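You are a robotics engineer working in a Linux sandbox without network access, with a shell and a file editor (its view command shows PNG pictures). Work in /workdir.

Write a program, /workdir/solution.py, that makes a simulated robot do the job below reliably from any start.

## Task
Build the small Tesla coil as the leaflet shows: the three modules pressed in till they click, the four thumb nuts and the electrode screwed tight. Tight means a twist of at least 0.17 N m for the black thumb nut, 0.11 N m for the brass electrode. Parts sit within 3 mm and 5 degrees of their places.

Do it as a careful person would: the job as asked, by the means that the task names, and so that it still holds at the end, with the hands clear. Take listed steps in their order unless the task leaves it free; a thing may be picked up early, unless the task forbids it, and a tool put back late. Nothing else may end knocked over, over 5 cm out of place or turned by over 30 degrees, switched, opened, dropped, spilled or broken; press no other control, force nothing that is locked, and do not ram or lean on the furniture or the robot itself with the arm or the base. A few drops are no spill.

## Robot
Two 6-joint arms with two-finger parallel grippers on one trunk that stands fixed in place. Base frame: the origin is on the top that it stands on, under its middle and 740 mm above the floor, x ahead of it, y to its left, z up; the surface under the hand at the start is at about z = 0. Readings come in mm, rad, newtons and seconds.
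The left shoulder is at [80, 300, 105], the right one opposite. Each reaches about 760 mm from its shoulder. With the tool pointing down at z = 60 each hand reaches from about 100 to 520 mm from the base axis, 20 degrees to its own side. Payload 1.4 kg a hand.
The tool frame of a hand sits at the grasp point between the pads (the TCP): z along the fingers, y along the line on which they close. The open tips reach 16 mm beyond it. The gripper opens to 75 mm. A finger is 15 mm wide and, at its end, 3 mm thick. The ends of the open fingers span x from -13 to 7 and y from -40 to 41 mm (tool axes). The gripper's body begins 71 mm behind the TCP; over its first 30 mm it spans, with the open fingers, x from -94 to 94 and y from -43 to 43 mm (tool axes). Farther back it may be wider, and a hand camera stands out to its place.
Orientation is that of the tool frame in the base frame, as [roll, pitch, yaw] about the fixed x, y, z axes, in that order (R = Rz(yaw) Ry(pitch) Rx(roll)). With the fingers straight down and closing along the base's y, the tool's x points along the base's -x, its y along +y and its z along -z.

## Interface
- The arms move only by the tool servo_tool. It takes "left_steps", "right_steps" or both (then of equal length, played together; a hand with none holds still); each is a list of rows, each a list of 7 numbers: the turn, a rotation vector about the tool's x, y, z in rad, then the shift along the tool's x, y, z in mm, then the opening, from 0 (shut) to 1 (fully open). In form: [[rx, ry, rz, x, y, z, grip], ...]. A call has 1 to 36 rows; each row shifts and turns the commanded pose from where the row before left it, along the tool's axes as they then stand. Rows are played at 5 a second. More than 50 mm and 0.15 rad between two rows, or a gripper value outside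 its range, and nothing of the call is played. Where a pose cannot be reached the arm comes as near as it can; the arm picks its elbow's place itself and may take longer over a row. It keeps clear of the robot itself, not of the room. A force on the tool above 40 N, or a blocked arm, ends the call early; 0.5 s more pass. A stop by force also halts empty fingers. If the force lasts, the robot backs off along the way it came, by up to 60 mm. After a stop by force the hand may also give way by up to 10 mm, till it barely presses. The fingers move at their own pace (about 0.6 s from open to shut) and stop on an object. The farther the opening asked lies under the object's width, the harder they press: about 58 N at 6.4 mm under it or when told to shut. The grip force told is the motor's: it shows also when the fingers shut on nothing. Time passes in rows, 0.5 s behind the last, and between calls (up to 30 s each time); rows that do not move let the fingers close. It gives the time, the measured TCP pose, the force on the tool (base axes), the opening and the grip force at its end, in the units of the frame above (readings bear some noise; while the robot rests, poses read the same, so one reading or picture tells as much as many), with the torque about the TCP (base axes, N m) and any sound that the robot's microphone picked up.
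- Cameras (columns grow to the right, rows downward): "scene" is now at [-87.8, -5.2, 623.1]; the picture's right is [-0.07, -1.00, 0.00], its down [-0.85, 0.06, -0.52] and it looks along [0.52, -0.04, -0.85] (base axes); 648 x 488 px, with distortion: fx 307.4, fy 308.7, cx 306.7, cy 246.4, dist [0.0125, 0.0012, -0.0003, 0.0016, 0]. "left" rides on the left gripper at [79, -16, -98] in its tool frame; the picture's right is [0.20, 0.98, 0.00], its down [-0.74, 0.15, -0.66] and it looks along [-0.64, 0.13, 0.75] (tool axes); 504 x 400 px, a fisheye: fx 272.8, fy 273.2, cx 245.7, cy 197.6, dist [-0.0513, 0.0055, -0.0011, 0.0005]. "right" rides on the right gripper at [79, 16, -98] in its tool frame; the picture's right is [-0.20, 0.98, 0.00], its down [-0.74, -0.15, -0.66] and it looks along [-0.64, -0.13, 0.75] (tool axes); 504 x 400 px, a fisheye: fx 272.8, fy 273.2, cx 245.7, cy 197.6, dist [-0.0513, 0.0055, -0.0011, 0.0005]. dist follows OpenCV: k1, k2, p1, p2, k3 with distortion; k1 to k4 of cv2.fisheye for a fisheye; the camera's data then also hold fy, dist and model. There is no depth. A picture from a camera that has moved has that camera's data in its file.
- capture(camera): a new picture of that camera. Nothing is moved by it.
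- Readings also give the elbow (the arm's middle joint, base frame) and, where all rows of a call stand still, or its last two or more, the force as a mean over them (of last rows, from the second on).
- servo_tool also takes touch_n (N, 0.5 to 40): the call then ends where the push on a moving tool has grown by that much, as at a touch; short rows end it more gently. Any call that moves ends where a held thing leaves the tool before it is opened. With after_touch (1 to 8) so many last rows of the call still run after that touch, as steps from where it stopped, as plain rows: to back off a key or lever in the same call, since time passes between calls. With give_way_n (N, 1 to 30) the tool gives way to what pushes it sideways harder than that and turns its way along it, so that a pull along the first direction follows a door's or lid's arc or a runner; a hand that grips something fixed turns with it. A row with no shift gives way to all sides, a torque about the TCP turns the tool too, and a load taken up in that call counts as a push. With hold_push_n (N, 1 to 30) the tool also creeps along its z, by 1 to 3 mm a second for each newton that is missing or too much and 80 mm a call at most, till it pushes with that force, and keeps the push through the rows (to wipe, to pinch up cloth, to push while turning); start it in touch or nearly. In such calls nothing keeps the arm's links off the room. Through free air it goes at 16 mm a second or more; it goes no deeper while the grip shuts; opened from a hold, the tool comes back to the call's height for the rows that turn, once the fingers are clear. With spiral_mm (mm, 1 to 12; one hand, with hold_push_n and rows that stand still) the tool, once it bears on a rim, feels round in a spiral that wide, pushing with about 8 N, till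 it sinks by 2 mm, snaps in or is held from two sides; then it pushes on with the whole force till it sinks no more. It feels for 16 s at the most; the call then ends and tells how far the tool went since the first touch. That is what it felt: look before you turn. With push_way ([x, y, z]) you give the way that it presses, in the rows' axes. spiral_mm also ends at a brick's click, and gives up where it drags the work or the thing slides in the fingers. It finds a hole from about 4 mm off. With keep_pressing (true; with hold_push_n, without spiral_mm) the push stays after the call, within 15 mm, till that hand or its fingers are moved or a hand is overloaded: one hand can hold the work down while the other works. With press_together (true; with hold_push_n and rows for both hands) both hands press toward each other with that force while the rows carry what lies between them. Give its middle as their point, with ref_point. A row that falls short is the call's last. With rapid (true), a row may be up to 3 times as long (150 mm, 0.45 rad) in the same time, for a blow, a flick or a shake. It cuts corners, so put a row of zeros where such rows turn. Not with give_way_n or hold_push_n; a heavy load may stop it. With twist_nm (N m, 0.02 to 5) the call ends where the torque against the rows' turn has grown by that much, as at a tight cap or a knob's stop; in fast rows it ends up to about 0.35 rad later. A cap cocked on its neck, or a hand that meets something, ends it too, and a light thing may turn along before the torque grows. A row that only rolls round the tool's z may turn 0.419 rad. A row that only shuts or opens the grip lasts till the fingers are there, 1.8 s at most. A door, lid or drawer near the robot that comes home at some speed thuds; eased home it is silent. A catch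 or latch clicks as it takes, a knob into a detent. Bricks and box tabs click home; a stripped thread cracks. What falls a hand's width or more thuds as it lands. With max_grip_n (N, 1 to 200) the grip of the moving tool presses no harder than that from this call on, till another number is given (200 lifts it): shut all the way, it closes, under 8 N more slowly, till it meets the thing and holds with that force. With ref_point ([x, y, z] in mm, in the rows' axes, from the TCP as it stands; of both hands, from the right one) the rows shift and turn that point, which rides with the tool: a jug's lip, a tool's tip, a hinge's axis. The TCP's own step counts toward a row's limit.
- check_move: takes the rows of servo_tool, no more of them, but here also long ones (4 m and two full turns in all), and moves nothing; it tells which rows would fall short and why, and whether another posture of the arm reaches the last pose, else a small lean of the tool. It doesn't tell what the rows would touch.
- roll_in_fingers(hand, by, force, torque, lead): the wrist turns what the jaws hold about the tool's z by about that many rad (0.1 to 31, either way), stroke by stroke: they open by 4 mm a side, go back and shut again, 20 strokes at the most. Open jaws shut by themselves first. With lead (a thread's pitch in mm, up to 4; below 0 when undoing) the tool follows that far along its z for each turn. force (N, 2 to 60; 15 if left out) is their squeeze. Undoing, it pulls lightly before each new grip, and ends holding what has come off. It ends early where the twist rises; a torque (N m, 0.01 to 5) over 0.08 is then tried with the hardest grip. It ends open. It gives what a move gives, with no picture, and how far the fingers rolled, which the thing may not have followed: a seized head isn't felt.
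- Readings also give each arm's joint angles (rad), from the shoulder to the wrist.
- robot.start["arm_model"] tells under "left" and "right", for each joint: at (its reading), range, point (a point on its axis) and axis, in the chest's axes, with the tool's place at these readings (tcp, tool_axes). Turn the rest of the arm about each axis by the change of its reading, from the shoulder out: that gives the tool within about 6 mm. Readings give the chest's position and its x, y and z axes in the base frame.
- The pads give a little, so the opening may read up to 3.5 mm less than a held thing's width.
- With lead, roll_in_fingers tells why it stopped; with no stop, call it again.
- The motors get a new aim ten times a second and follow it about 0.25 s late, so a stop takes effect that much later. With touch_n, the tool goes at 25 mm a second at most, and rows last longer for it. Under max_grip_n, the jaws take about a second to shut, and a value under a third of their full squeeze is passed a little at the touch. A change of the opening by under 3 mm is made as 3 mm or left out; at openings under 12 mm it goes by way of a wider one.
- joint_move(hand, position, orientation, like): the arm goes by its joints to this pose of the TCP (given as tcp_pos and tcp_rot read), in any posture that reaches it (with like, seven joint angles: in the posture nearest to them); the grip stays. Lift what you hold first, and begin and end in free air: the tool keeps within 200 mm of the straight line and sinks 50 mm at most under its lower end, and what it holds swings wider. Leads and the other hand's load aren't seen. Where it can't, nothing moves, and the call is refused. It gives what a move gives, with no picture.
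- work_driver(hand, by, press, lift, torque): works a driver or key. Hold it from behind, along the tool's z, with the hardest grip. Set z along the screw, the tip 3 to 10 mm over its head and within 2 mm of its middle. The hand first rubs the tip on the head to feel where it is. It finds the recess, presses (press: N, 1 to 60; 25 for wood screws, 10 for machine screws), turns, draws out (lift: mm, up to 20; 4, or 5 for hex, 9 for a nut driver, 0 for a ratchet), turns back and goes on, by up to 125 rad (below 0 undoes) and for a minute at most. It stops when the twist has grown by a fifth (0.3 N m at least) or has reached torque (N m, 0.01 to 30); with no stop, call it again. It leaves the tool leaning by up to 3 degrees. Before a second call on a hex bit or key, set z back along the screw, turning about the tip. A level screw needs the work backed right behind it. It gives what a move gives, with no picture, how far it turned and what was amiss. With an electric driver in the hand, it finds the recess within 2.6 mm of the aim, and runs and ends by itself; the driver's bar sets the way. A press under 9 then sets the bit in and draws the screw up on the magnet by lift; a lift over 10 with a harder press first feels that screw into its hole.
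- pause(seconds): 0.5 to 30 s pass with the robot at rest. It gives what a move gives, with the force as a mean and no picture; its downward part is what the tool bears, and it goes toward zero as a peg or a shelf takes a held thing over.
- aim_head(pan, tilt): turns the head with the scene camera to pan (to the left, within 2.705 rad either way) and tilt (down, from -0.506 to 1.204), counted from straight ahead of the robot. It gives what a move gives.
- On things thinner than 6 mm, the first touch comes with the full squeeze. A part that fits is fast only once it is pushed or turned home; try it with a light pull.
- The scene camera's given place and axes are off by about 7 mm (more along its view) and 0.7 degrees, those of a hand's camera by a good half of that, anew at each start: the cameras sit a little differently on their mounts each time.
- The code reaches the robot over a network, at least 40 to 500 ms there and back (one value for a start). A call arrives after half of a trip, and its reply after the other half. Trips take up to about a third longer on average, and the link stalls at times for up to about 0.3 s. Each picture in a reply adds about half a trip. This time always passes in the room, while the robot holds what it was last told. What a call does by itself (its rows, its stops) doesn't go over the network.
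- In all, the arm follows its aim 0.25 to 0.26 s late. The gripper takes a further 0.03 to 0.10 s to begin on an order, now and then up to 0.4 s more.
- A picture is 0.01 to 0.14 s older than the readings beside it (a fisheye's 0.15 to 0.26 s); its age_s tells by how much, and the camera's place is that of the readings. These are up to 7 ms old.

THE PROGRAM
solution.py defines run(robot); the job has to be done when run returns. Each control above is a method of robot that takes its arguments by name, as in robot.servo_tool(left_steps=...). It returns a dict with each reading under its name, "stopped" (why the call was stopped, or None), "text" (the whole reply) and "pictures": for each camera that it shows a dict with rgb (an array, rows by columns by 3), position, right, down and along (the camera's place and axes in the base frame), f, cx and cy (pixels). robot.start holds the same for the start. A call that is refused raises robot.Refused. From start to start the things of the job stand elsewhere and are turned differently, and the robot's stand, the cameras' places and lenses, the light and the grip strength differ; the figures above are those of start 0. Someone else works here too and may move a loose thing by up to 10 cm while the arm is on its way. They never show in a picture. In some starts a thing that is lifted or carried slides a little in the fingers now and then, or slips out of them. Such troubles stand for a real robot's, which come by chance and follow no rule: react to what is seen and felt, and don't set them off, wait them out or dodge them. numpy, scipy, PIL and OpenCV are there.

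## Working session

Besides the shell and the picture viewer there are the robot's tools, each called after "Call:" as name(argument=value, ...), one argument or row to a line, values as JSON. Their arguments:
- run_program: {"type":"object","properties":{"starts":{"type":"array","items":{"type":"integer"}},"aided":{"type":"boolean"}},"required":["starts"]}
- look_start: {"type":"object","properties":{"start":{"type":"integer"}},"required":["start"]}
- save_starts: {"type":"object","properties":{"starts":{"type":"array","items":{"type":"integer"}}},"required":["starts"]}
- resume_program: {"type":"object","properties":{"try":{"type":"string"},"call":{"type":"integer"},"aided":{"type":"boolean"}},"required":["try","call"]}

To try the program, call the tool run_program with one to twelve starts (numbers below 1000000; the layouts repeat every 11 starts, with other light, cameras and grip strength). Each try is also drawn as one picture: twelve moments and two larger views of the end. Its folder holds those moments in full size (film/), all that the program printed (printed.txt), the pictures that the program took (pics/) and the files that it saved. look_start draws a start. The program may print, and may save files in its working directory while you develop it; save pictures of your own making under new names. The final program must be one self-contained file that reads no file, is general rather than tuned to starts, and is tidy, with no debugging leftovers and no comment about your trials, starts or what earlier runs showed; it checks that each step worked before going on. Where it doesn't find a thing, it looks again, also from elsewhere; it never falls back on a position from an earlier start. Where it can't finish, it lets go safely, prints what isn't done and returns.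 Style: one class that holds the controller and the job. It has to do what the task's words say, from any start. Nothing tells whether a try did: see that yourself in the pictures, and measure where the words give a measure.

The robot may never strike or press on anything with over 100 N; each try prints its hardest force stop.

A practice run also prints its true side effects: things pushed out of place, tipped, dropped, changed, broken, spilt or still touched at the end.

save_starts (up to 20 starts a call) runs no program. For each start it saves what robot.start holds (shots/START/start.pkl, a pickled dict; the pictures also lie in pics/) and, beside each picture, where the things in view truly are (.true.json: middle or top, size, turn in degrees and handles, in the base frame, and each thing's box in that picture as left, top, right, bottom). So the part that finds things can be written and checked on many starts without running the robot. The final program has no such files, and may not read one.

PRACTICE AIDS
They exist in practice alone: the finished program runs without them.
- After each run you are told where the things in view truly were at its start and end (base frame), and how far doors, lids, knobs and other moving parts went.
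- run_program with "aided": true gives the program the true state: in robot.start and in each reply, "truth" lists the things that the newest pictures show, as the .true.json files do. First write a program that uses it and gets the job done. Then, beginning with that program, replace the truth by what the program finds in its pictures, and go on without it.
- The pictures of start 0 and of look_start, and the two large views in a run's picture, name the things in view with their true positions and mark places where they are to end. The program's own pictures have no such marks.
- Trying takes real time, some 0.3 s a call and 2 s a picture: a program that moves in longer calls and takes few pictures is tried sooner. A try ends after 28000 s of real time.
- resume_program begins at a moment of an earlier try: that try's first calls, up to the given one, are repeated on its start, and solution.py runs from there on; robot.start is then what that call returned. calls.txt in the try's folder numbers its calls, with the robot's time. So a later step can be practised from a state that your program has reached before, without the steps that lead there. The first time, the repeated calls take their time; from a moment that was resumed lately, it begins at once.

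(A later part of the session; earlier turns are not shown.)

```bash
cd /workdir; cat dev/src/a_vis.py
```

```text
"""Builds the small Tesla coil of the leaflet with two soft arms.

Every thing is a model of blocks and tubes whose edges are fitted to the pictures. One Kalman filter holds the
poses of the things, of the cameras and the errors of the arms' readings. Lengths are in mm, angles in rad.
"""
from collections import namedtuple
from functools import cache, lru_cache
from itertools import islice, product, takewhile
from types import SimpleNamespace

import cv2
import numpy as np
from scipy.spatial.transform import Rotation

# ---------------------------------------------------------------- frames


def frame(position=(0, 0, 0), turn=(0, 0, 0)):
    """A 4 x 4 pose from a position and a rotation vector."""
    pose = np.eye(4)
    pose[:3, :3] = cv2.Rodrigues(np.array(turn, float))[0]
    pose[:3, 3] = position
    return pose


def flat(x, y, z=0.0, yaw=0.0):
    return frame((x, y, z), (0, 0, yaw))


def inverse(pose):
    out = np.eye(4)
    out[:3, :3] = pose[:3, :3].T
    out[:3, 3] = -out[:3, :3] @ pose[:3, 3]
    return out


def carry(pose, points):
    return np.asarray(points, float) @ pose[:3, :3].T + pose[:3, 3]


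def carry_many(poses, points):
    return points @ np.swapaxes(poses[..., :3, :3], -1, -2) + poses[..., None, :3, 3]


def turn_of(pose):
    return Rotation.from_matrix(pose[:3, :3]).as_rotvec()


def yaw_of(pose):
    return np.arctan2(pose[1, 0] - pose[0, 1], pose[0, 0] + pose[1, 1])


def nudge(pose, step, about=None):
    """The pose shifted by step[:3] and turned by step[3:] about a point (its origin), in outer axes."""
    about = pose[:3, 3] if about is None else about
    return frame(about + step[:3], step[3:]) @ frame(-about) @ pose


def gap(pose, origin):
    """The step by which nudge takes origin to pose."""
    return np.r_[pose[:3, 3] - origin[:3, 3], turn_of(pose @ inverse(origin))]


def span(step):
    """The size of a step, with a turn counted by how far it moves a point 150 mm away."""
    return np.linalg.norm(step * (1, 1, 1, 150, 150, 150))


def raised(pose, height):
    return flat(0, 0, height) @ pose


def thinned(legs):
    """The poses of some legs of a way in one list, without those that lie close to the last."""
    poses = []
    for leg in legs:
        for pose in leg[:-1]:
            if not poses or span(gap(pose, poses[-1]) * (1, 1, 1, 2, 2, 2)) > 20:
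                poses.append(pose)
        poses.append(leg[-1])
    return poses


def cross_matrix(v):
    return np.array([(0, -v[2], v[1]), (v[2], 0, -v[0]), (-v[1], v[0], 0)])


def wrap(angle):
    return (angle + np.pi) % (2 * np.pi) - np.pi


def unit(vectors):
    return vectors / (np.linalg.norm(vectors, axis=-1, keepdims=True) + 1e-12)


# ---------------------------------------------------------------- solids

Block = namedtuple("Block", "corners colour")
Tube = namedtuple("Tube", "x y z0 z1 radius bore colour")
BLOCK_FACES = np.array([(0, 3, 2, 1), (4, 5, 6, 7), (0, 1, 5, 4), (1, 2, 6, 5), (2, 3, 7, 6), (3, 0, 4, 7)])
BLOCK_EDGES = np.array([(k + s, (k + 1) % 4 + s) for s in (0, 4) for k in range(4)] + [(k, k + 4) for k in range(4)])
TABLE = np.array((100.0, 132.0, 113.0))
import os
DIM = float(os.environ.get('DIM', 0.3))
UNSEEN = (np.nan,) * 3  # the colour of a solid that hides things but gives no edges


def wedge(z0, low, z1, high, colour):
    """A block between two level rectangles, each (x0, x1, y0, y1)."""
    corners = [(r[i], r[j], z) for z, r in ((z0, low), (z1, high)) for i, j in ((0, 2), (1, 2), (1, 3), (0, 3))]
    return Block(np.array(corners, float), colour)


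def box(x, y, z0, z1, length, width, colour):
    rect = (x - length / 2, x + length / 2, y - width / 2, y + width / 2)
    return wedge(z0, rect, z1, rect, colour)


def shape(*solids):
    """Packs blocks and tubes for ray casting."""
    blocks = [s for s in solids if isinstance(s, Block)]
    tubes = [s for s in solids if isinstance(s, Tube)]
    corners = np.array([b.corners for b in blocks]).reshape(-1, 8, 3)
    quads = corners[:, BLOCK_FACES]
    normals = unit(np.cross(quads[:, :, 2] - quads[:, :, 0], quads[:, :, 3] - quads[:, :, 1]))
    sizes = np.array([t[:6] for t in tubes], float).reshape(-1, 6)
    ends = [corners.reshape(-1, 3)] + [[(x - r, y - r, z0), (x + r, y + r, z1)] for x, y, z0, z1, r, _ in sizes]
    low, high = np.vstack(ends).min(0), np.vstack(ends).max(0)
    return SimpleNamespace(corners=corners, normals=normals, offsets=(normals * quads.mean(2)).sum(-1), tubes=sizes,
                           colours=np.array([s.colour for s in blocks + tubes], float), low=low, high=high,
                           middle=(low + high) / 2, reach=np.linalg.norm(high - low) / 2 + 1, cloud=None)


def distance_to(body, points):
    """About how far points in the body's frame lie outside it (below 0: inside)."""
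    parts = []
    if len(body.corners):
        parts.append((points @ body.normals.reshape(-1, 3).T - body.offsets.ravel()).reshape(len(points), -1, 6).max(2))
    if len(body.tubes):
        x, y, z0, z1, radius, bore = body.tubes.T
        out = np.hypot(points[:, :1] - x, points[:, 1:2] - y)
        height = np.maximum(z0 - points[:, 2:], points[:, 2:] - z1)
        parts.append(np.maximum(np.maximum(out - radius, np.where(bore > 0, bore - out, -np.inf)), height))
    return np.hstack(parts).min(1)


def distance_between(first, first_pose, second, second_pose, enough=30.0):
    """About how far apart two bodies are; anything over enough is told as enough."""
    least = enough
    relative = inverse(first_pose) @ second_pose
    if np.linalg.norm(carry(relative, second.middle) - first.middle) > first.reach + second.reach + enough:
        return least
    for solid, other, pose in ((first, second, relative), (second, first, inverse(relative))):
        if other.cloud is None:
            other.cloud = outline(other, np.array((500.0, 0, 0)), max(3.0, other.reach / 16))[0]
        points = carry(pose, other.cloud)
        points = points[((points > solid.low - least) & (points < solid.high + least)).all(1)]
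        if len(points):
            least = min(least, distance_to(solid, points).min())
    return least


def cast_shape(body, eye, rays):
    """For rays from the eye (in the body's frame): distance to the body, the solid that is met and its normal."""
    count = np.arange(len(rays))
    distances, normals = [], []
    if len(body.corners):
        slope = np.einsum("nk,bfk->nbf", rays, body.normals) + 1e-12
        times = (body.offsets - body.normals @ eye) / slope
        entries = np.where(slope < 0, times, -np.inf)
        entry, leave = entries.max(2), np.where(slope > 0, times, np.inf).min(2)
        distances.append(np.where((entry < leave) & (entry > 0), entry, np.inf))
        normals.append(body.normals[np.arange(len(body.corners)), entries.argmax(2)])
    if len(body.tubes):
        x, y, z0, z1, radius, bore = body.tubes.T
        ex, ey = eye[0] - x, eye[1] - y
        dx, dy, dz = rays[:, :1], rays[:, 1:2], rays[:, 2:] + 1e-12
        level = dx * dx + dy * dy + 1e-12
        nearest = -(ex * dx + ey * dy) / level
        miss = ex * ex + ey * ey - nearest * nearest * level
        outer = np.sqrt(np.maximum(radius * radius - miss, 0) / level)
        inner = np.sqrt(np.maximum(bore * bore - miss, 0) / level)
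        cap_in = np.minimum((z0 - eye[2]) / dz, (z1 - eye[2]) / dz)
        cap_out = np.maximum((z0 - eye[2]) / dz, (z1 - eye[2]) / dz)
        entry, leave = np.maximum(nearest - outer, cap_in), np.minimum(nearest + outer, cap_out)
        in_bore = np.abs(entry - nearest) < inner
        entry = np.where(in_bore, nearest + inner, entry)
        distances.append(np.where((entry < leave) & (entry > 0), entry, np.inf))
        on_cap = entry == cap_in
        wall = unit(np.stack([ex + entry * dx, ey + entry * dy, 0 * entry], -1)) * np.where(in_bore, -1, 1)[..., None]
        normals.append(np.where(on_cap[..., None], -np.sign(dz)[..., None] * np.array((0, 0, 1)), wall))
    distances, normals = np.hstack(distances), np.hstack(normals)
    first = distances.argmin(1)
    return distances[count, first], first, normals[count, first]


def cast(scene, eye, rays):
    """Distance, shaded colour and owner (-1: none) of what the rays meet in a list of (shape, pose)."""
    distance, owner = np.full(len(rays), np.inf), np.full(len(rays), -1)
    colour = np.tile(TABLE, (len(rays), 1))
    for index, (body, pose) in enumerate(scene):
        toward = carry(pose, body.middle) - eye
        near = np.flatnonzero(toward @ toward - np.maximum(rays @ toward, 0) ** 2 < body.reach ** 2)
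        if len(near):
            far, solid, normal = cast_shape(body, carry(inverse(pose), eye), rays[near] @ pose[:3, :3])
            hit = far < distance[near]
            light = 0.6 + 0.4 * np.maximum(normal[hit] @ pose[2, :3], 0)
            distance[near[hit]], owner[near[hit]] = far[hit], index
            colour[near[hit]] = body.colours[solid[hit]] * light[:, None]
    return distance, colour, owner


def outline(body, eye, spacing):
    """Points and tangents along a body's edges and silhouettes, in its own frame."""
    points, tangents = [], []
    lines = [pair for corners in body.corners for pair in corners[BLOCK_EDGES]]
    for x, y, z0, z1, radius, bore in body.tubes:
        for r in (radius, bore):
            angle = np.linspace(0, 2 * np.pi, int(6.28 * r / spacing) + 8, endpoint=False)
            for z in (z0, z1) if r else ():
                points.append(np.c_[x + r * np.cos(angle), y + r * np.sin(angle), z + 0 * angle])
                tangents.append(np.c_[-np.sin(angle), np.cos(angle), 0 * angle])
        away = np.hypot(eye[0] - x, eye[1] - y)
        for side in (-1, 1) if away > radius else ():
            angle = np.arctan2(eye[1] - y, eye[0] - x) + side * np.arccos(radius / away)
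            lines.append(np.array([(x + radius * np.cos(angle), y + radius * np.sin(angle), z) for z in (z0, z1)]))
    for start, end in lines:
        count = int(np.linalg.norm(end - start) / spacing - 0.13)
        if count:
            points.append(start + (end - start) * ((np.arange(count) + 1) / (count + 1))[:, None])
            tangents.append(np.tile(unit(end - start), (count, 1)))
    return np.vstack(points), np.vstack(tangents)


# ---------------------------------------------------------------- pictures


def make_view(picture):
    """A picture with its lens and told pose; the colours are balanced on the table's green."""
    rgb = picture["rgb"].astype(np.float32)
    red, green, blue = cv2.split(cv2.blur(rgb, (5, 5)))
    table = (green > 1.2 * red) & (green > 1.08 * blue) & (green > 45)
    if table.sum() > 3000:
        rgb *= np.clip(TABLE / np.median(rgb[table], axis=0), 0.6, 2.4).astype(np.float32)
    pose = np.eye(4)
    pose[:3, :3] = Rotation.from_matrix(np.array([picture[k] for k in ("right", "down", "along")]).T).as_matrix()
    pose[:3, 3] = picture["position"]
    return SimpleNamespace(rgb=rgb, pose=pose, focal=np.array([picture["f"], picture["fy"]]), slopes={},
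                           centre=np.array([picture["cx"], picture["cy"]]), dist=np.array(picture["dist"]),
                           fisheye=picture["model"] == "fisheye", metric=(np.eye(3) - DIM / 3).astype(np.float32) * (1 + DIM))


def project(view, points):
    """Pixels of points given in the camera's frame."""
    x, y, z = np.moveaxis(points, -1, 0)
    k = view.dist
    if view.fisheye:
        radius = np.hypot(x, y) + 1e-12
        angle = np.minimum(np.arctan2(radius, z), 1.5)
        a = angle * angle
        scale = angle * (1 + a * (k[0] + a * (k[1] + a * (k[2] + a * k[3])))) / radius
        u, v = x * scale, y * scale
    else:
        x, y = x / np.maximum(z, 1), y / np.maximum(z, 1)
        a = x * x + y * y
        scale = 1 + a * (k[0] + a * (k[1] + a * k[4]))
        u = x * scale + 2 * k[2] * x * y + k[3] * (a + 2 * x * x)
        v = y * scale + k[2] * (a + 2 * y * y) + 2 * k[3] * x * y
    return np.stack([u, v], -1) * view.focal + view.centre


def sight_lines(view, pixels):
    """Unit rays through pixels, in the camera's frame."""
    plain = (np.array(pixels, float).reshape(-1, 1, 2) - view.centre) / view.focal
    undistort = cv2.fisheye.undistortPoints if view.fisheye else cv2.undistortPoints
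    plain = undistort(plain, np.eye(3), view.dist).reshape(-1, 2)
    return unit(np.c_[plain, np.ones(len(plain))])


def in_picture(view, pixels, margin=3):
    height, width = view.rgb.shape[:2]
    inside = ((pixels >= margin) & (pixels < (width - 1 - margin, height - 1 - margin))).all(-1)
    if view.fisheye:
        inside &= np.linalg.norm((pixels - view.centre) / view.focal, axis=-1) < 0.97
    return inside


def read_at(image, pixels):
    grid = pixels.reshape(-1, pixels.shape[-2], 2).astype(np.float32)
    image = np.atleast_3d(image)
    values = [cv2.remap(image[..., k:k + 4], grid, None, cv2.INTER_LINEAR) for k in range(0, image.shape[2], 4)]
    return np.dstack(values).reshape(*pixels.shape[:-1], -1)


def slopes(view, blur):
    """Colour gradients along the picture's columns and rows, scaled so that a step reads about its height."""
    if blur not in view.slopes:
        smooth = cv2.GaussianBlur(view.rgb @ view.metric, (0, 0), blur)
        gain = 2.5 * np.hypot(blur, 1.1) / 8
        view.slopes[blur] = [cv2.Sobel(smooth, -1, dx, 1 - dx, scale=gain) for dx in (1, 0)]
    return view.slopes[blur]


def visible_edges(view, camera, scene, index, sparse=1.0):
    """The edge points of scene[index] that the camera should see, with the colour step across each."""
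    body, pose = scene[index]
    eye = camera[:3, 3]
    pixel = np.linalg.norm(carry(pose, body.middle) - eye) / view.focal[0]
    points, tangents = outline(body, carry(inverse(pose), eye), sparse * np.clip(body.reach / 14, 1.5 * pixel, 4 * pixel))
    keep = in_picture(view, project(view, carry(inverse(camera) @ pose, points)))
    points, tangents = points[keep], tangents[keep]
    sight = carry(pose, points) - eye
    distance = np.linalg.norm(sight, axis=1)
    rays = unit(sight)
    across = np.cross(tangents @ pose[:3, :3].T, rays)
    keep = (cast(scene, eye, rays)[0] > distance - 0.4) & (np.linalg.norm(across, axis=1) > 0.25)
    points, distance, rays, across = points[keep], distance[keep], rays[keep], unit(across[keep])
    sides = [cast(scene, eye, unit(rays + across * reach / view.focal[0])) for reach in (0.9, -0.9, 3.0, -3.0)]
    step = (sides[0][1] - sides[1][1]) @ view.metric
    keep = np.linalg.norm(step, axis=1) > 22
    for far, colour, owner in sides:
        keep &= ((owner == index) | (far > distance - 6)) & np.isfinite(colour[:, 0])
    narrow = np.maximum(*[np.linalg.norm(sides[k][1] - sides[k + 2][1], axis=1) for k in (0, 1)]) > 22
    return SimpleNamespace(points=points[keep], across=across[keep] @ pose[:3, :3], step=step[keep],
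                           trust=np.where(narrow[keep], 0.4, 1.0))


def edge_pixels(view, edges, poses):
    """Pixels and picture normals of the edge points for one or many poses of the body in the camera's frame."""
    points = carry_many(poses, edges.points)
    pixels = project(view, points)
    across = edges.across @ np.swapaxes(poses[..., :3, :3], -1, -2)
    along = project(view, points + 0.01 * np.cross(across, unit(points))) - pixels
    return pixels, unit(along[..., ::-1] * (-1, 1))


def edge_match(view, edges, pixels, normals, blur):
    """From 0 to 1 for each edge point: how well the picture shows the expected colour step there."""
    by_x, by_y = (read_at(image, pixels) for image in slopes(view, blur))
    seen = ((by_x * normals[..., :1] + by_y * normals[..., 1:]) * unit(edges.step)).sum(-1)
    whole = np.sqrt((by_x * by_x + by_y * by_y).sum(-1))
    size = np.linalg.norm(edges.step, axis=1)
    match = np.maximum(seen / (whole + 2), 0) ** 3 * np.tanh(whole / (0.3 * size + 8))
    return match * in_picture(view, pixels, 1)


def find_edges(view, edges, pose, reach):
    """Seeks each edge along its normal; gives the pixels found, the normals and a weight for each."""
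    pixels, normals = edge_pixels(view, edges, pose)
    offsets = np.arange(-reach - 1, reach + 1.01, 0.5)
    probes = pixels[:, None] + offsets[:, None] * normals[:, None]
    by_x, by_y = (read_at(image, probes) for image in slopes(view, 0.6))
    normal, colour = normals[:, None], unit(edges.step)[:, None]
    seen = np.maximum(((by_x * normal[..., :1] + by_y * normal[..., 1:]) * colour).sum(-1), 0)
    whole = np.sqrt((by_x * by_x + by_y * by_y).sum(-1))
    left, middle, right = seen[:, :-2], seen[:, 1:-1], seen[:, 2:]
    size = np.linalg.norm(edges.step, axis=1)[:, None]
    quality = (middle / (whole[:, 1:-1] + 2)) ** 2 * np.tanh(middle / (0.3 * size + 8))
    quality *= (middle >= left) & (middle > right)
    best = (quality * np.exp(-0.5 * (offsets[1:-1] / (0.7 * reach)) ** 2)).argmax(1)
    row = np.arange(len(best))
    left, middle, right = left[row, best], middle[row, best], right[row, best]
    offset = offsets[1:-1][best] + 0.25 * (right - left) / np.maximum(2 * middle - left - right, 1e-3)
    weight = quality[row, best] ** 2 * edges.trust
    return pixels + (offset * (weight > 0))[:, None] * normals, normals, weight


def nudged_many(pose, steps):
    """The pose nudged by each of many steps."""
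    poses = np.tile(pose, (len(steps), 1, 1))
    poses[:, :3, :3] = Rotation.from_rotvec(steps[:, 3:]).as_matrix() @ pose[:3, :3]
    poses[:, :3, 3] += steps[:, :3]
    return poses


def fit_body(view, camera, scene, index, spread):
    """Fits scene[index] to the picture, given the covariance of its pose as seen from the camera.

    Gives the step to the best pose, how well that matches (0 to 1), and the picture's evidence on the step as an
    information matrix and vector; or None if too little of the body is in sight.
    """
    body, origin = scene[index]
    to_camera, scene = inverse(camera), list(scene)
    values, axes = np.linalg.eigh(spread)
    root = axes * np.sqrt(np.maximum(values, 0))
    random, best = np.random.default_rng(0), np.zeros(6)

    def edges_at(draw, sparse=1.0):
        scene[index] = (body, nudge(origin, root @ draw))
        return visible_edges(view, camera, scene, index, sparse)

    edges = edges_at(best, 1.6)
    if len(edges.points) < 8:
        return None
    probes = edge_pixels(view, edges, to_camera @ nudged_many(origin, np.vstack([best, 0.1 * root.T])))
    swing = 10 * np.sqrt((((probes[0][1:] - probes[0][0]) * probes[1][0]).sum(-1) ** 2).sum(0).mean())
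    size = body.reach * view.focal[0] / np.linalg.norm(carry(origin, body.middle) - camera[:3, 3])
    scale, count = 1.4, 900 if swing > 4 else 300
    while swing * scale > 0.9:
        draws = np.vstack([best, best + scale * random.normal(size=(count, 6))])
        blur = float(np.clip(round(min(swing * scale / 3, size / 6)), 1, 4))
        match = edge_match(view, edges, *edge_pixels(view, edges, to_camera @ nudged_many(origin, draws @ root.T)), blur)
        best = draws[(match @ edges.trust / edges.trust.sum() - 0.002 * (draws ** 2).sum(1)).argmax()]
        scale, count, edges = scale / 2.5, 250, edges_at(best, 1.6)
        if len(edges.points) < 8:
            return None
    for reach in (2.5, 1.5):
        edges = edges_at(best)
        if len(edges.points) < 8:
            return None
        found, normals, weight = find_edges(view, edges, to_camera @ scene[index][1], reach)
        for _ in range(3):
            step = root @ best
            steps = step + np.vstack([np.zeros(6), 1e-4 * np.eye(6)])
            misses = ((edge_pixels(view, edges, to_camera @ nudged_many(origin, steps))[0] - found) * normals).sum(-1)
            # The seventh unknown is the glow by which bright faces seem to spread over dark ones.
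            slope = np.c_[((misses[1:] - misses[0]) / 1e-4).T, np.sign(edges.step.sum(1))]
            weighted = slope.T * weight / (1 + (misses[0] / (0.4 * reach)) ** 2) ** 2 / 0.8 ** 2
            matrix, vector = weighted @ slope, weighted @ (slope[:, :6] @ step - misses[0])
            glow = matrix[:6, 6] / (matrix[6, 6] + 1 / 0.2 ** 2)
            matrix, vector = matrix[:6, :6] - np.outer(glow, matrix[6, :6]), vector[:6] - glow * vector[6]
            best = np.linalg.solve(root.T @ matrix @ root + np.eye(6), root.T @ vector)
    match = edge_match(view, edges, *edge_pixels(view, edges, to_camera @ nudge(origin, root @ best)), 0.6)
    return SimpleNamespace(step=root @ best, match=match @ edges.trust / edges.trust.sum(), count=edges.trust.sum(),
                           strain=np.linalg.norm(best), matrix=matrix, vector=vector)


def clutter_of(view, camera, scene):
    """For each pixel: its tint, how far it shows something that is neither table nor in the scene, and 1 where
    nothing of the scene stands."""
    height, width = view.rgb.shape[:2]
    pixels = np.stack(np.meshgrid(np.arange(0.5, width, 2), np.arange(0.5, height, 2)), -1)
    owner = cast(scene, camera[:3, 3], sight_lines(view, pixels) @ camera[:3, :3].T)[2].reshape(pixels.shape[:2])
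    free = cv2.erode(cv2.resize(np.uint8(owner < 0), (width, height), interpolation=cv2.INTER_NEAREST), np.ones((3, 3)))
    free = free * in_picture(view, np.stack(np.meshgrid(np.arange(width), np.arange(height)), -1))
    return np.dstack([tint(view.rgb), free * (1 - greenness(view.rgb)), free]).astype(np.float32)


def cover(view, camera, clutter, body, pose, sigmas):
    """Shifts a body to where it covers clutter of its own colours best; gives how well (0 to 1) and the pose."""
    eye, random = camera[:3, 3], np.random.default_rng(0)
    margin = 6 * np.linalg.norm(pose[:3, 3] - eye) / view.focal[0] + body.reach / 10
    points = random.uniform(body.low - margin, body.high + margin, (320, 3))
    rays = unit(carry(pose, points) - eye)
    _, colours, owner = cast([(body, pose)], eye, rays)
    blurred = unit(rays + 1.6 / view.focal[0] * np.vstack([camera[:3, :2].T, -camera[:3, :2].T])[:, None])
    inside, around = owner == 0, (cast([(body, pose)], eye, blurred.reshape(-1, 3))[2].reshape(4, -1) < 0).all(0) & (owner < 0)
    for scale, count in ((1, 90), (0.3, 40)):
        poses = nudged_many(pose, random.normal(size=(count, 6)) * sigmas * scale)
        seen = read_at(clutter, project(view, carry_many(inverse(camera) @ poses, points)))
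        likeness = np.exp(-((seen[:, inside, :3] - tint(colours[inside])) ** 2).sum(-1) / (2 * 0.35 ** 2))
        covered = (likeness * seen[:, inside, 3]).sum(1) / np.maximum(seen[:, inside, 4].sum(1), 0.7 * inside.sum() + 1)
        score = covered * (1 - seen[:, around, 3].mean(1)) ** 1.5
        pose = poses[score.argmax()]
    return score.max(), pose


def greenness(colours):
    """From 0 to 1: how much colours look like the table's, in light or shade."""
    return np.exp(-((tint(colours) - tint(TABLE))[..., :2] ** 2).sum(-1) ** 2 / 0.17 ** 4)


def tint(colours):
    """Colours as two hue ratios and a lightly weighted brightness."""
    red, green, blue = np.moveaxis(np.log(np.maximum(colours, 0) + 14.0), -1, 0)
    return np.stack([np.tanh(red - green), np.tanh(blue - green), 0.1 * (red + green + blue)], -1)
```

```bash
cd /workdir; cat dev/src/b_parts.py
```

```text
# ---------------------------------------------------------------- the kit

WHITE, GREY, BLACK, STEEL = (225, 225, 222), (140, 143, 152), (45, 45, 47), (270, 268, 262)
YELLOW, BLUE, RED, BROWN = (205, 170, 32), (45, 95, 195), (205, 55, 50), (135, 77, 52)
SLATE, BRASS, COPPER, WOOD = (70, 82, 112), (150, 120, 48), (240, 130, 60), (165, 130, 82)
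RODS = [(74, 59), (-74, 59), (74, -59), (-74, -59)]
ROD_TOP, PLATE_TOP, SOCKET_FLOOR, SOCKET_RIM = 81.0, 14.0, 21.0, 27.5
SOCKETS = {"driver": (0, -34), "tank": (34, 16), "bridge": (-32, 16)}
PEGS = [(0, -75), (0, -25), (0, 25), (0, 75)]


def socket(name, length, width, colour):
    x, y = SOCKETS[name]
    walls = [box(x + side * (length / 2 - 1.35), y, 17, SOCKET_RIM, 2.7, width, colour) for side in (-1, 1)]
    walls += [box(x, y + side * (width / 2 - 1.35), 17, SOCKET_RIM, length, 2.7, colour) for side in (-1, 1)]
    return *walls, box(x, y, 17, SOCKET_FLOOR, length - 3, width - 3, tuple(0.7 * np.array(colour)))


def rod(z0, z1, radius, colour, x=0, y=0):
    return Tube(x, y, z0, z1, radius, 0, colour)


def spot(z, radius, colour, x=0, y=0):
    """A hole as it looks from above."""
    return rod(z - 0.1, z + 0.05, radius, colour, x, y)


def kind(solids, colour, radius, height, turn=0.0, widths=(), tips=0.0, count=1):
    """A kind of thing: its model; its main colour over that radius at that height; the turn after which it looks
    the same (0: round); its widths along x and y where it is gripped, and the fingertips' height over its foot."""
    return SimpleNamespace(body=shape(*solids), colour=colour, radius=radius, height=height, turn=turn, widths=widths,
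                           tips=tips, count=count)


KINDS = {
    "base": kind([box(0, 0, 4, PLATE_TOP, 180, 150, SLATE), box(0, 0, 13, 17.2, 124, 104, (35, 35, 35)),
                  box(0, -64, 13, 14.2, 56.6, 13.6, YELLOW), *socket("bridge", 52, 36, GREY),
                  *socket("tank", 46, 28, YELLOW), *socket("driver", 36, 26, BLUE),
                  *[rod(62, ROD_TOP, 2.9, STEEL, *at) for at in RODS],
                  *[rod(PLATE_TOP, 62, 2.9, (105, 130, 140), *at) for at in RODS]], SLATE, 100, 14, 2 * np.pi),
    "deck": kind([box(0, 0, 0, 5.2, 180, 150, BROWN), *[spot(5.2, 3.4, (35, 28, 22), *at) for at in RODS],
                  rod(5, 11, 22.5, WHITE), rod(11, 31, 15.7, WHITE)], BROWN, 90, 5, np.pi, (31.4, 31.4), 13.5),
    "rack": kind([box(0, 0, 0, 10, 44, 200, WOOD), *[rod(10, 22, 2.6, WOOD, *at) for at in PEGS]], WOOD, 60, 10, np.pi),
    "toroid": kind([spot(14.6, 3.2, (10, 10, 10)), rod(12.6, 14.55, 24.5, (170, 170, 170)),
                    Tube(0, 0, 14, 22, 49, 26, (190, 190, 190)), Tube(0, 0, 22, 27, 44, 32, (190, 190, 190))],
                   (190, 190, 188), 50, 20, 0, (28, 28), 15.5),
    "secondary": kind([rod(0, 8.5, 18.7, WHITE), rod(8.5, 112, 18.7, COPPER), rod(112, 120.5, 18.7, WHITE),
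                       rod(120.5, 144.5, 2.7, STEEL)], (170, 85, 30), 25, 60, 0, (37.5, 37.5), 78),
    "primary": kind([Tube(0, 0, 0, 34, 25.2, 22.9, WHITE), Tube(0, 0, 7, 27.6, 28.2, 25.2, RED)],
                    (150, 30, 30), 28, 17, 0, (56.5, 56.5), 11),
    "tank": kind([box(0, 0, 4, 34, 40, 22, YELLOW)], (190, 160, 25), 20, 22, np.pi, (40, 22), 17),
    "driver": kind([box(0, 0, 4, 26, 30, 20, BLUE)], (25, 70, 170), 16, 17, np.pi, (30, 20), 14),
    "bridge": kind([box(0, 0, 4, 11, 46, 30, (25, 25, 25)), box(0, 0, 11, 33, 46, 28.5, (75, 80, 82)),
                    *[box(x, 0, 33, 34, 1.6, 30, (200, 200, 200)) for x in np.linspace(-22.2, 22.2, 9)]], (110, 112, 115), 22, 26, np.pi, (46, 30), 17),
    "insulator": kind([rod(0, 48, 9, WHITE), spot(48, 3.2, (50, 48, 45))], (190, 190, 185), 11, 30, 0, (18, 18), 28, 4),
    "electrode": kind([rod(0, 23.6, 8.8, BRASS), rod(23.6, 38, 1.9, (220, 165, 45)), rod(38, 42.5, 4, (220, 165, 45))],
                      (115, 90, 22), 11, 17, 0, (18, 18), 11),
    "collar": kind([rod(0, 12, 11, BRASS), spot(12, 3.7, (30, 25, 10))], (140, 108, 28), 11, 9, 0, (22, 22), 2),
    "nut": kind([rod(0, 13.2, 12.1, (58, 58, 60)), spot(13.2, 2.9, (8, 8, 8))], (40, 40, 42), 13, 9, 0, (24.4, 24.4), 2.5, 4),
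    "leaflet": kind([wedge(0, (-210, 210, -96, 96), 265, (-210, 210, -1, 1), (330, 328, 315))], (205, 203, 195), 130, 130, np.pi),
}
FULL_RACK = shape(box(0, 0, 0, 10, 44, 200, WOOD), *[rod(10, 58, 9, WHITE, *at) for at in PEGS])
NAMES = ["leaflet"] + [name if spec.count == 1 else f"{name} {k + 1}"
                       for name, spec in KINDS.items() if name != "leaflet" for k in range(spec.count)]


def kind_of(name):
    return name.split()[0]


Seat = namedtuple("Seat", "kind parent local entry force")
SEATS = [
    *[Seat(name, "base", flat(*at, 17.4), SOCKET_RIM - 17.4, 25) for name, at in SOCKETS.items()],
    *[Seat("insulator", "base", flat(*at, PLATE_TOP), ROD_TOP - PLATE_TOP, 6) for at in RODS],
    Seat("deck", "base", flat(0, 0, 62), ROD_TOP - 62, 8),
    *[Seat("nut", "base", flat(*at, 67.2), ROD_TOP - 67.2, 5) for at in RODS],
    Seat("primary", "deck", flat(0, 0, 5.2), 25.8, 8),
    Seat("secondary", "deck", flat(0, 0, 11), 20, 10),
    Seat("collar", "secondary", flat(0, 0, 120.5), 24, 5),
    Seat("toroid", "secondary", flat(0, 0, 120), 12, 5),
    Seat("electrode", "secondary", flat(0, 0, 134.5), 10, 5),
]

# ---------------------------------------------------------------- the robot

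HANDS = ("left", "right")
DOWN = frame(turn=(0, np.pi, 0))
FULL_OPENING = 75.0


@lru_cache(200)
def fingers(opening):
    """The two fingers in the tool's frame, with the gripper's body behind them."""
    solids = [wedge(-101, (-94, 12, -80, 80), -62, (-70, 8, -80, 80), UNSEEN)]
    for side in (-1, 1):
        tip, knuckle, middle, root = [
            (x0, 5.5, *sorted((side * (opening / 2 + inner), side * (opening / 2 + outer))))
            for x0, inner, outer in ((-6.1, 0, 3.26), (-22.9, 0.36, 4.66), (-54.5, 2.6, 18.8), (-70, 4, 30))]
        solids += [wedge(-2.8, knuckle, 16, tip, BLACK), wedge(-38, middle, -2.8, knuckle, BLACK),
                   wedge(-62, root, -38, middle, UNSEEN)]
    return shape(*solids)


def wrist_and_camera(side):
    """What else a hand can bump with, in the tool's frame."""
    return shape(rod(-200, -100, 38, UNSEEN, -44), box(79, -16 * side, -126, -80, 46, 42, UNSEEN),
                 box(30, -12 * side, -135, -105, 80, 26, UNSEEN))


def tool_turn(yaw, lean):
    """Fingers down and closing along y, then leant toward x, then turned about the vertical."""
    return flat(0, 0, 0, yaw) @ frame(turn=(0, -lean, 0)) @ DOWN


def read_arm(model, chest):
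    """Link lengths and joint ranges of an arm, for the angles of arm_angles."""
    joints = [0, 1, 3, 4, 5, 6]
    points, axes = np.array(model["point"])[joints] + chest, np.array(model["axis"])[joints]
    tool = np.eye(4)
    tool[:3, :3], tool[:3, 3] = np.array(model["tool_axes"]).T, np.array(model["tcp"]) + chest
    wrist = points[5] + axes[5] * (axes[5] @ (points[4] - points[5]))
    arm = SimpleNamespace(foot=np.r_[points[0, :2], points[1, 2]], offset=np.hypot(*(points[1] - points[0])[:2]),
                          upper=np.linalg.norm(points[2] - points[1]), fore=np.linalg.norm(points[3] - points[2]),
                          drop=np.linalg.norm(wrist - points[3]), wrist=carry(inverse(tool), wrist))
    angles = arm_angles(arm, tool)
    signs = np.sign([axis @ link[:3, k] for axis, link, k in zip(axes, arm_links(arm, angles), JOINT_AXES)])
    ends = (np.array(model["range"])[joints] - np.array(model["at"])[joints, None]) * signs[:, None] + angles[:, None]
    arm.low, arm.high = ends.min(1), ends.max(1)
    return arm


JOINT_AXES = (2, 1, 1, 1, 0, 2)


def arm_links(arm, angles):
    """The frames at the six joints and the tool's frame; at zero angles the arm points straight up."""
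    shifts = (arm.foot, (arm.offset, 0, 0), (0, 0, arm.upper), (0, 0, arm.fore), (0, 0, arm.drop), (0, 0, 0))
    links = [np.eye(4)]
    for shift, axis, angle in zip(shifts, JOINT_AXES, angles):
        links.append(links[-1] @ frame(shift, np.eye(3)[axis] * angle))
    return links[1:] + [links[-1] @ frame(-arm.wrist)]


def arm_angles(arm, tool):
    """The joint angles (elbow up) that give a tool pose; the elbow's is 0 where the arm is too short."""
    wrist = carry(tool, arm.wrist) - arm.foot
    swing = np.arctan2(wrist[1], wrist[0])
    turned = flat(0, 0, 0, -swing)[:3, :3] @ tool[:3, :3]
    pitch = np.arctan2(turned[0, 2], turned[2, 2]) % (2 * np.pi)
    tilt, roll = -np.arcsin(np.clip(turned[1, 2], -1, 1)), np.arctan2(turned[1, 0], turned[1, 1])
    out, up = np.hypot(*wrist[:2]) - arm.offset - arm.drop * np.sin(pitch), wrist[2] - arm.drop * np.cos(pitch)
    elbow = np.arccos(np.clip((out * out + up * up - arm.upper ** 2 - arm.fore ** 2) / (2 * arm.upper * arm.fore), -1, 1))
    shoulder = np.arctan2(out, up) - np.arctan2(arm.fore * np.sin(elbow), arm.upper + arm.fore * np.cos(elbow))
    return np.array([swing, shoulder, elbow, pitch - shoulder - elbow, tilt, roll])


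def joint_room(arm, angles):
    """How far the nearest joint is from its end, or the elbow from being stretched."""
    return min((angles - arm.low).min(), (arm.high - angles).min(), (angles[2] - 0.3) / 2)


MAST = shape(rod(0, 12, 57, UNSEEN), box(0, 0, 0, 50, 76, 76, UNSEEN),
             wedge(50, (-30, 32, -28, 28), 420, (-140, -92, -22, 22), UNSEEN))
COLUMN = shape(rod(0, 90, 40, UNSEEN), rod(90, 160, 50, UNSEEN), box(0, 0, 0, 6, 76, 204, UNSEEN))
UPPER_ARM = shape(rod(-25, 300, 40, UNSEEN))
FOREARM = shape(box(-20, 0, -35, 270, 100, 76, UNSEEN))
WRIST = shape(box(-10, 0, -40, 110, 130, 84, UNSEEN))
TABLE_TOP = shape(box(300, 0, -60, 0, 1400, 2000, UNSEEN))
JOINT_LEVERS = np.array((350, 350, 350, 220, 180, 100))
RESTS = [(280, 300, 420, 0, 1.35), (230, 160, 420, -0.7, 1.35), (250, 390, 420, 0.45, 1.35)]  # x, y, z, yaw, lean
HOVER = 22.0


@cache
def grips(kind_name):
    """The ways to hold a kind of thing: the tool's pose in the thing's frame, the width gripped and a cost."""
    spec, found = KINDS[kind_name], []
    yaws = np.arange(0, 2 * np.pi, np.pi / (6 if kind_name == "deck" else 2)) if spec.turn else [0.0]
    for yaw, lean, aside in product(yaws, np.radians((-24, -12, 0, 10, 20, 30, 40)), (-38, 38) if kind_name == "toroid" else (0,)):
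        height = spec.tips + 16 * np.cos(lean) + 6 * abs(np.sin(lean))
        width = spec.widths[int(abs(np.cos(yaw)) > 0.7)]
        found.append(SimpleNamespace(tool=flat(0, aside, height) @ tool_turn(yaw, lean), width=width,
                                     cost=2 * abs(lean) + 0.3 * (width > min(spec.widths))))
    return found
```

```bash
cd /workdir; cat dev/src/c_filter.py
```

```text
# An arm's errors: a shift and a turn at each joint, the joints' sag under gravity, and a passing wobble of the tool.
JOINT_ERRORS = np.array([(1.5, 1.5, 1.0, 0.012, 0.015, 0.02)] + [(0.6, 0.6, 0.8, 0.003, 0.003, 0.003)] * 5)
JOINT_ERRORS[np.arange(1, 6), 3 + np.array(JOINT_AXES[1:])] = 0.015, 0.015, 0.03, 0.05, 0.06
SAG = np.array([0.001, 0.002, 0.002, 0.008, 0.008, 0.001])
WOBBLE = np.array([0.5, 0.5, 0.5, 0.002, 0.002, 0.002])
LINK_WEIGHTS = (14.0, 10.0, 7.0, 9.0)
WORK_AREA = np.array([(-40, -700), (660, 700)])


class Setback(Exception):
    """A step did not go as planned and may be tried again."""


class CoilBuilder:
    """The controller and the job."""

    def __init__(self, robot):
        self.robot = robot
        self.readings = dict(robot.start)
        chest = np.array(robot.start["chest position"])
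        self.arms = {hand: read_arm(robot.start["arm_model"][hand], chest) for hand in HANDS}
        self.covariance = np.zeros((0, 0))
        self.things, self.walls = {}, []
        for hand, side in zip(HANDS, (1, -1)):
            arm = self.arms[hand]
            arm.errors = np.zeros(48)
            arm.slot = self.new_slot(np.r_[JOINT_ERRORS.ravel(), SAG, WOBBLE])
            arm.opening, arm.held, arm.bulk = FULL_OPENING, None, wrist_and_camera(side)
            arm.fingers = fingers(self.readings[hand + "_width"])
            mount = inverse(self.reading(hand)) @ make_view(robot.start["pictures"][hand]).pose
            self.add(hand + " camera", None, hand, mount, (3.5, 3.5, 3.5, 0.005, 0.005, 0.005))
            self.add(hand + " fingers", None, hand, np.eye(4), np.zeros(6))
        self.add("scene camera", None, None, make_view(robot.start["pictures"]["scene"]).pose, (5, 5, 5, 0.008, 0.008, 0.008))

    # ------------------------------------------------------------ what is where

    def new_slot(self, sigmas):
        size = len(self.covariance)
        self.covariance = np.pad(self.covariance, (0, len(sigmas)))
        self.covariance[size:, size:] = np.diag(np.square(sigmas))
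        return slice(size, size + len(sigmas))

    def add(self, name, kind_name, parent, local, sigmas):
        """Enters a thing, or enters it afresh, with its pose in the frame of its parent (None: the room)."""
        slot = self.things[name].slot if name in self.things else self.new_slot(sigmas)
        self.covariance[slot, :], self.covariance[:, slot] = 0, 0
        self.covariance[slot, slot] = np.diag(np.square(sigmas))
        self.things[name] = SimpleNamespace(kind=kind_name, parent=parent, local=local, slot=slot, lost=False)

    def loosen(self, name, sigmas):
        """Allows for a thing having moved a little."""
        slot = self.things[name].slot
        self.covariance[slot, slot] += np.diag(np.square(sigmas))

    def hand_over(self, name, parent):
        """Lets a thing ride with another parent from now on, and keeps what is known of its pose."""
        thing = self.things[name]
        pose, above = self.pose(name), self.pose(parent)
        change = np.kron(np.eye(2), above[:3, :3].T) @ self.relative_slope(name, parent)
        transfer = np.eye(len(self.covariance))
        transfer[thing.slot] = change
        self.covariance = transfer @ self.covariance @ transfer.T
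        thing.parent, thing.local = parent, inverse(above) @ pose

    def reading(self, hand):
        turn = Rotation.from_euler("xyz", self.readings[hand + "_tcp_rot"]).as_rotvec()
        return frame(self.readings[hand + "_tcp_pos"], turn)

    def arm_error(self, hand, reading):
        """The transform from a tool pose as read to the true one, and its slope by the arm's errors."""
        arm = self.arms[hand]
        links = arm_links(arm, arm_angles(arm, reading))
        places = [link[:3, 3] for link in links]
        masses = ((places[1] + places[2]) / 2, (places[2] + places[3]) / 2, places[3], carry(reading, (-44, 0, -110)))
        error, slope = np.eye(4), np.zeros((6, 48))
        for j, link in enumerate(links[:6] + [reading]):
            turn = link[:3, :3]
            lever = np.block([[turn, cross_matrix(link[:3, 3]) @ turn], [np.zeros((3, 3)), turn]])
            own = slice(6 * j, 6 * j + 6) if j < 6 else slice(42, 48)
            step, slope[:, own] = arm.errors[own].copy(), lever
            if j < 6:
                moment = sum(weight * (mass - places[j]) for weight, mass, last in zip(LINK_WEIGHTS, masses, (1, 2, 3, 5))
                             if last >= j) / 1000
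                torque = turn[:, JOINT_AXES[j]] @ (-moment[1], moment[0], 0)
                step[3 + JOINT_AXES[j]] += arm.errors[36 + j] * torque
                slope[:, 36 + j] = lever[:, 3 + JOINT_AXES[j]] * torque
            error = error @ link @ frame(step[:3], step[3:]) @ inverse(link)
        return error, slope

    def reading_for(self, hand, pose):
        """What the arm reads when its tool truly has this pose."""
        reading = pose
        for _ in range(3):
            reading = inverse(self.arm_error(hand, reading)[0]) @ pose
        return reading

    def pose(self, name):
        if name is None:
            return np.eye(4)
        if name in HANDS:
            arm = self.arms[name]
            key = (*self.readings[name + "_tcp_pos"], *self.readings[name + "_tcp_rot"], *arm.errors)
            if getattr(arm, "key", None) != key:
                arm.key, (error, arm.slope) = key, self.arm_error(name, self.reading(name))
                arm.pose = error @ self.reading(name)
            return arm.pose
        return self.pose(self.things[name].parent) @ self.things[name].local

    def slope(self, name):
        """How a thing moves (as a twist about the room's origin) with each unknown of the filter."""
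        if name is None or name in HANDS:
            slope = np.zeros((6, len(self.covariance)))
            if name:
                self.pose(name)
                slope[:, self.arms[name].slot] = self.arms[name].slope
            return slope
        thing = self.things[name]
        slope, turn = self.slope(thing.parent), self.pose(thing.parent)[:3, :3]
        slope[:, thing.slot] += np.block([[turn, cross_matrix(self.pose(name)[:3, 3]) @ turn], [np.zeros((3, 3)), turn]])
        return slope

    def relative_slope(self, name, other):
        """The same for the step (as nudge takes it) by which a thing moves against another."""
        slope = self.slope(name) - self.slope(other)
        slope[:3] -= cross_matrix(self.pose(name)[:3, 3]) @ slope[3:]
        return slope

    def learn(self, slope, matrix, vector, floor):
        """Takes in evidence on slope @ unknowns, given as an information matrix and vector, plus noise floor."""
        lever = self.covariance @ slope.T
        mixer = np.linalg.inv(np.eye(len(vector)) + matrix @ (slope @ lever + np.diag(np.square(floor))))
        change = lever @ mixer @ vector
        self.covariance -= lever @ mixer @ matrix @ lever.T
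        self.covariance = (self.covariance + self.covariance.T) / 2
        for arm in self.arms.values():
            arm.errors += change[arm.slot]
        for thing in self.things.values():
            thing.local = nudge(thing.local, change[thing.slot])

    def let_wobble(self, hand, travelled):
        """The passing part of an arm's error is the less known the farther the arm has gone."""
        arm, kept = self.arms[hand], np.exp(-travelled / 80)
        slot = slice(arm.slot.stop - 6, arm.slot.stop)
        arm.errors[42:] *= kept
        self.covariance[slot, :] *= kept
        self.covariance[:, slot] *= kept
        self.covariance[slot, slot] += np.diag((1 - kept * kept) * WOBBLE ** 2)

    # ------------------------------------------------------------ seeing

    def parts(self, kind_name=None):
        """The names of the things whose places are known."""
        return [name for name, thing in self.things.items()
                if thing.kind and not thing.lost and kind_name in (None, thing.kind)]

    def body(self, name):
        thing = self.things[name]
        return KINDS[thing.kind].body if thing.kind else self.arms[thing.parent].fingers

    def arm_bodies(self, hand, angles=None):
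        """An arm's column and links, without the hand, as (shape, pose)."""
        arm = self.arms[hand]
        links = arm_links(arm, arm_angles(arm, self.reading(hand)) if angles is None else angles)
        return [(COLUMN, frame(arm.foot * (1, 1, 0))), (UPPER_ARM, links[1]), (FOREARM, links[2]), (WRIST, links[3])]

    def scene(self, camera):
        """All that stands in a camera's view, as (shape, pose), and the names of its first entries."""
        names = [hand + " fingers" for hand in HANDS] + self.parts()
        scene = [(self.body(name), self.pose(name)) for name in names] + [(MAST, np.eye(4))]
        for hand in HANDS:
            if hand != camera:
                scene += self.arm_bodies(hand) + [(self.arms[hand].bulk, self.pose(hand))]
        return scene, names

    def capture(self, camera):
        return make_view(self.robot.capture(camera=camera)["pictures"][camera])

    def sight(self, view, camera, name):
        """Fits one thing to a picture and learns from it. True: seen; False: not there; None: out of sight."""
        scene, names = self.scene(camera)
        eye, slope = self.pose(camera + " camera"), self.relative_slope(name, camera + " camera")
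        body, pose = scene[names.index(name)]
        pixel = np.linalg.norm(carry(pose, body.middle) - eye[:3, 3]) / view.focal[0]
        floor = pixel * np.r_[0.2, 0.2, 0.2, np.full(3, 0.15 / body.reach)]
        fit = fit_body(view, eye, scene, names.index(name), slope @ self.covariance @ slope.T + np.diag(floor ** 2))
        self.last_fit = fit
        if fit is None or fit.count < 14:
            return None
        if fit.match < 0.33 or fit.strain > 6:
            return False
        self.learn(slope, fit.matrix, fit.vector, floor)
        return True

    def likely_places(self, view, camera, clutter, spec):
        """Where a patch of a kind's size has its colour and stands apart, best first."""
        cell = 4.0
        xs, ys = (np.arange(low, high, cell) for low, high in WORK_AREA.T)
        grid = np.stack([*np.meshgrid(xs, ys, indexing="ij"), np.full((len(xs), len(ys)), spec.height)], -1)
        seen = read_at(clutter, project(view, carry(inverse(self.pose(camera + " camera")), grid)))
        likeness = seen[..., 3] * np.exp(-((seen[..., :3] - tint(np.array(spec.colour))) ** 2).sum(-1) / (2 * 0.25 ** 2))
        inner, outer, around = (cv2.GaussianBlur(image, (0, 0), k * spec.radius / cell)
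                                for image, k in ((likeness, 0.55), (likeness, 1.3), (seen[..., 3], 2.0)))
        score, places = (inner - 0.8 * outer) * (1 - around) ** 2, []
        while len(places) < 5 and score.max() > (places[0][0] / 4 if places else 0.01):
            i, j = np.unravel_index(score.argmax(), score.shape)
            places.append((score[i, j], xs[i], ys[j]))
            score[np.hypot(grid[..., 0] - xs[i], grid[..., 1] - ys[j]) < 1.2 * spec.radius] = 0
        return [place[1:] for place in places]

    def candidates(self, view, camera, clutter, kind_name):
        """Poses in which a picture may show a kind of thing standing on the table, as (score, kind, pose)."""
        spec, eye = KINDS[kind_name], self.pose(camera + " camera")
        body = FULL_RACK if kind_name == "rack" else spec.body
        scene, names = self.scene(camera)
        sigmas = np.array([2 + spec.radius / 4, 2 + spec.radius / 4, 0, 0, 0, 0.13 if spec.turn else 0])
        facing = yaw_of(self.pose("base")) if "base" in names else -np.pi / 2
        yaws = facing + (np.arange(-spec.turn / 2 + 0.17, spec.turn / 2, 0.35) if spec.turn else np.zeros(1))
        found = []
        for x, y in self.likely_places(view, camera, clutter, spec):
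            rough = sorted((cover(view, eye, clutter, body, flat(x, y, 0, yaw), sigmas) for yaw in yaws), key=lambda hit: -hit[0])
            for score, pose in rough[:4]:
                if score > 0.2:
                    score, pose = cover(view, eye, clutter, body, pose, sigmas / 2)
                    fit = fit_body(view, eye, scene + [(body, pose)], len(scene), np.diag(np.minimum(sigmas, 8) ** 2 / 4))
                    if fit and fit.count > 8:
                        found.append((score * (0.3 + fit.match), kind_name, nudge(pose, fit.step)))
        return found

    def search(self, view, camera, names):
        """Looks all over a picture for things that stand on the table and enters those that it finds."""
        clutter = clutter_of(view, self.pose(camera + " camera"), self.scene(camera)[0])
        found = [hit for kind_name in dict.fromkeys(map(kind_of, names)) for hit in self.candidates(view, camera, clutter, kind_name)]
        self.scores = {}
        for score, kind_name, pose in sorted(found, key=lambda hit: -hit[0]):
            spec, (scene, known) = KINDS[kind_name], self.scene(camera)
            name = next((name for name in names if kind_of(name) == kind_name and name not in known), None)
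            if name and score > 0.22 and all(distance_between(spec.body, pose, *other) > (-3 if k < len(known) else 8)
                                             for k, other in enumerate(scene)):
                self.add(name, kind_name, None, pose, (10, 10, 0.1, 0.001, 0.001, 0.1 if spec.turn else 0))
                self.scores[name] = score
                self.sight(view, camera, name)

    def search_leaflet(self, view):
        """Finds the leaflet by its foot and lower sides, where paper borders on the table's green."""
        along, up = np.linspace(-195, 195, 14), np.linspace(10, 110, 7)
        inner, outer = (np.vstack([np.c_[along, np.full((14, 2), foot)]] + [np.c_[0 * up + x, 0.36 * up - 96, up] for x in (-side, side)])
                        for foot, side in (((-93, 8), 202), ((-106, 0), 218)))
        green = greenness(cv2.blur(view.rgb, (3, 3))).astype(np.float32)
        best, to_camera = flat(580, 0, 0, -np.pi / 2), inverse(self.pose("scene camera"))
        for scale, count in ((1, 9000), (0.25, 2000), (0.06, 1000)):
            poses = nudged_many(best, np.random.default_rng(0).normal(size=(count, 6)) * scale * (70, 140, 0, 0, 0, 0.25))
            inside, outside = (read_at(green, project(view, carry_many(to_camera @ poses, points)))[..., 0] for points in (inner, outer))
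            score = (outside * (1 - inside)).mean(1)
            best = poses[score.argmax()]
        if score.max() > 0.5:
            self.add("leaflet", "leaflet", None, best, (6, 6, 0.1, 0.001, 0.001, 0.03))

    def look(self, camera, *names):
        """Takes a picture and learns from all that is in it. Tells for each name what sight tells."""
        view = self.capture(camera)
        eye = self.pose(camera + " camera")[:3, 3]
        marks = [name for name in self.parts() if name not in names and name != "leaflet" and self.things[name].parent not in HANDS]
        marks.sort(key=lambda name: np.linalg.norm(self.pose(name)[:3, 3] - eye) / np.sqrt(self.body(name).reach))
        if camera in HANDS and not self.arms[camera].held:
            self.sight(view, camera, camera + " fingers")
        seen = {name: self.sight(view, camera, name) for name in names}
        for name in marks[:6]:
            seen[name] = self.sight(view, camera, name)
        self.view = view
        return seen
```

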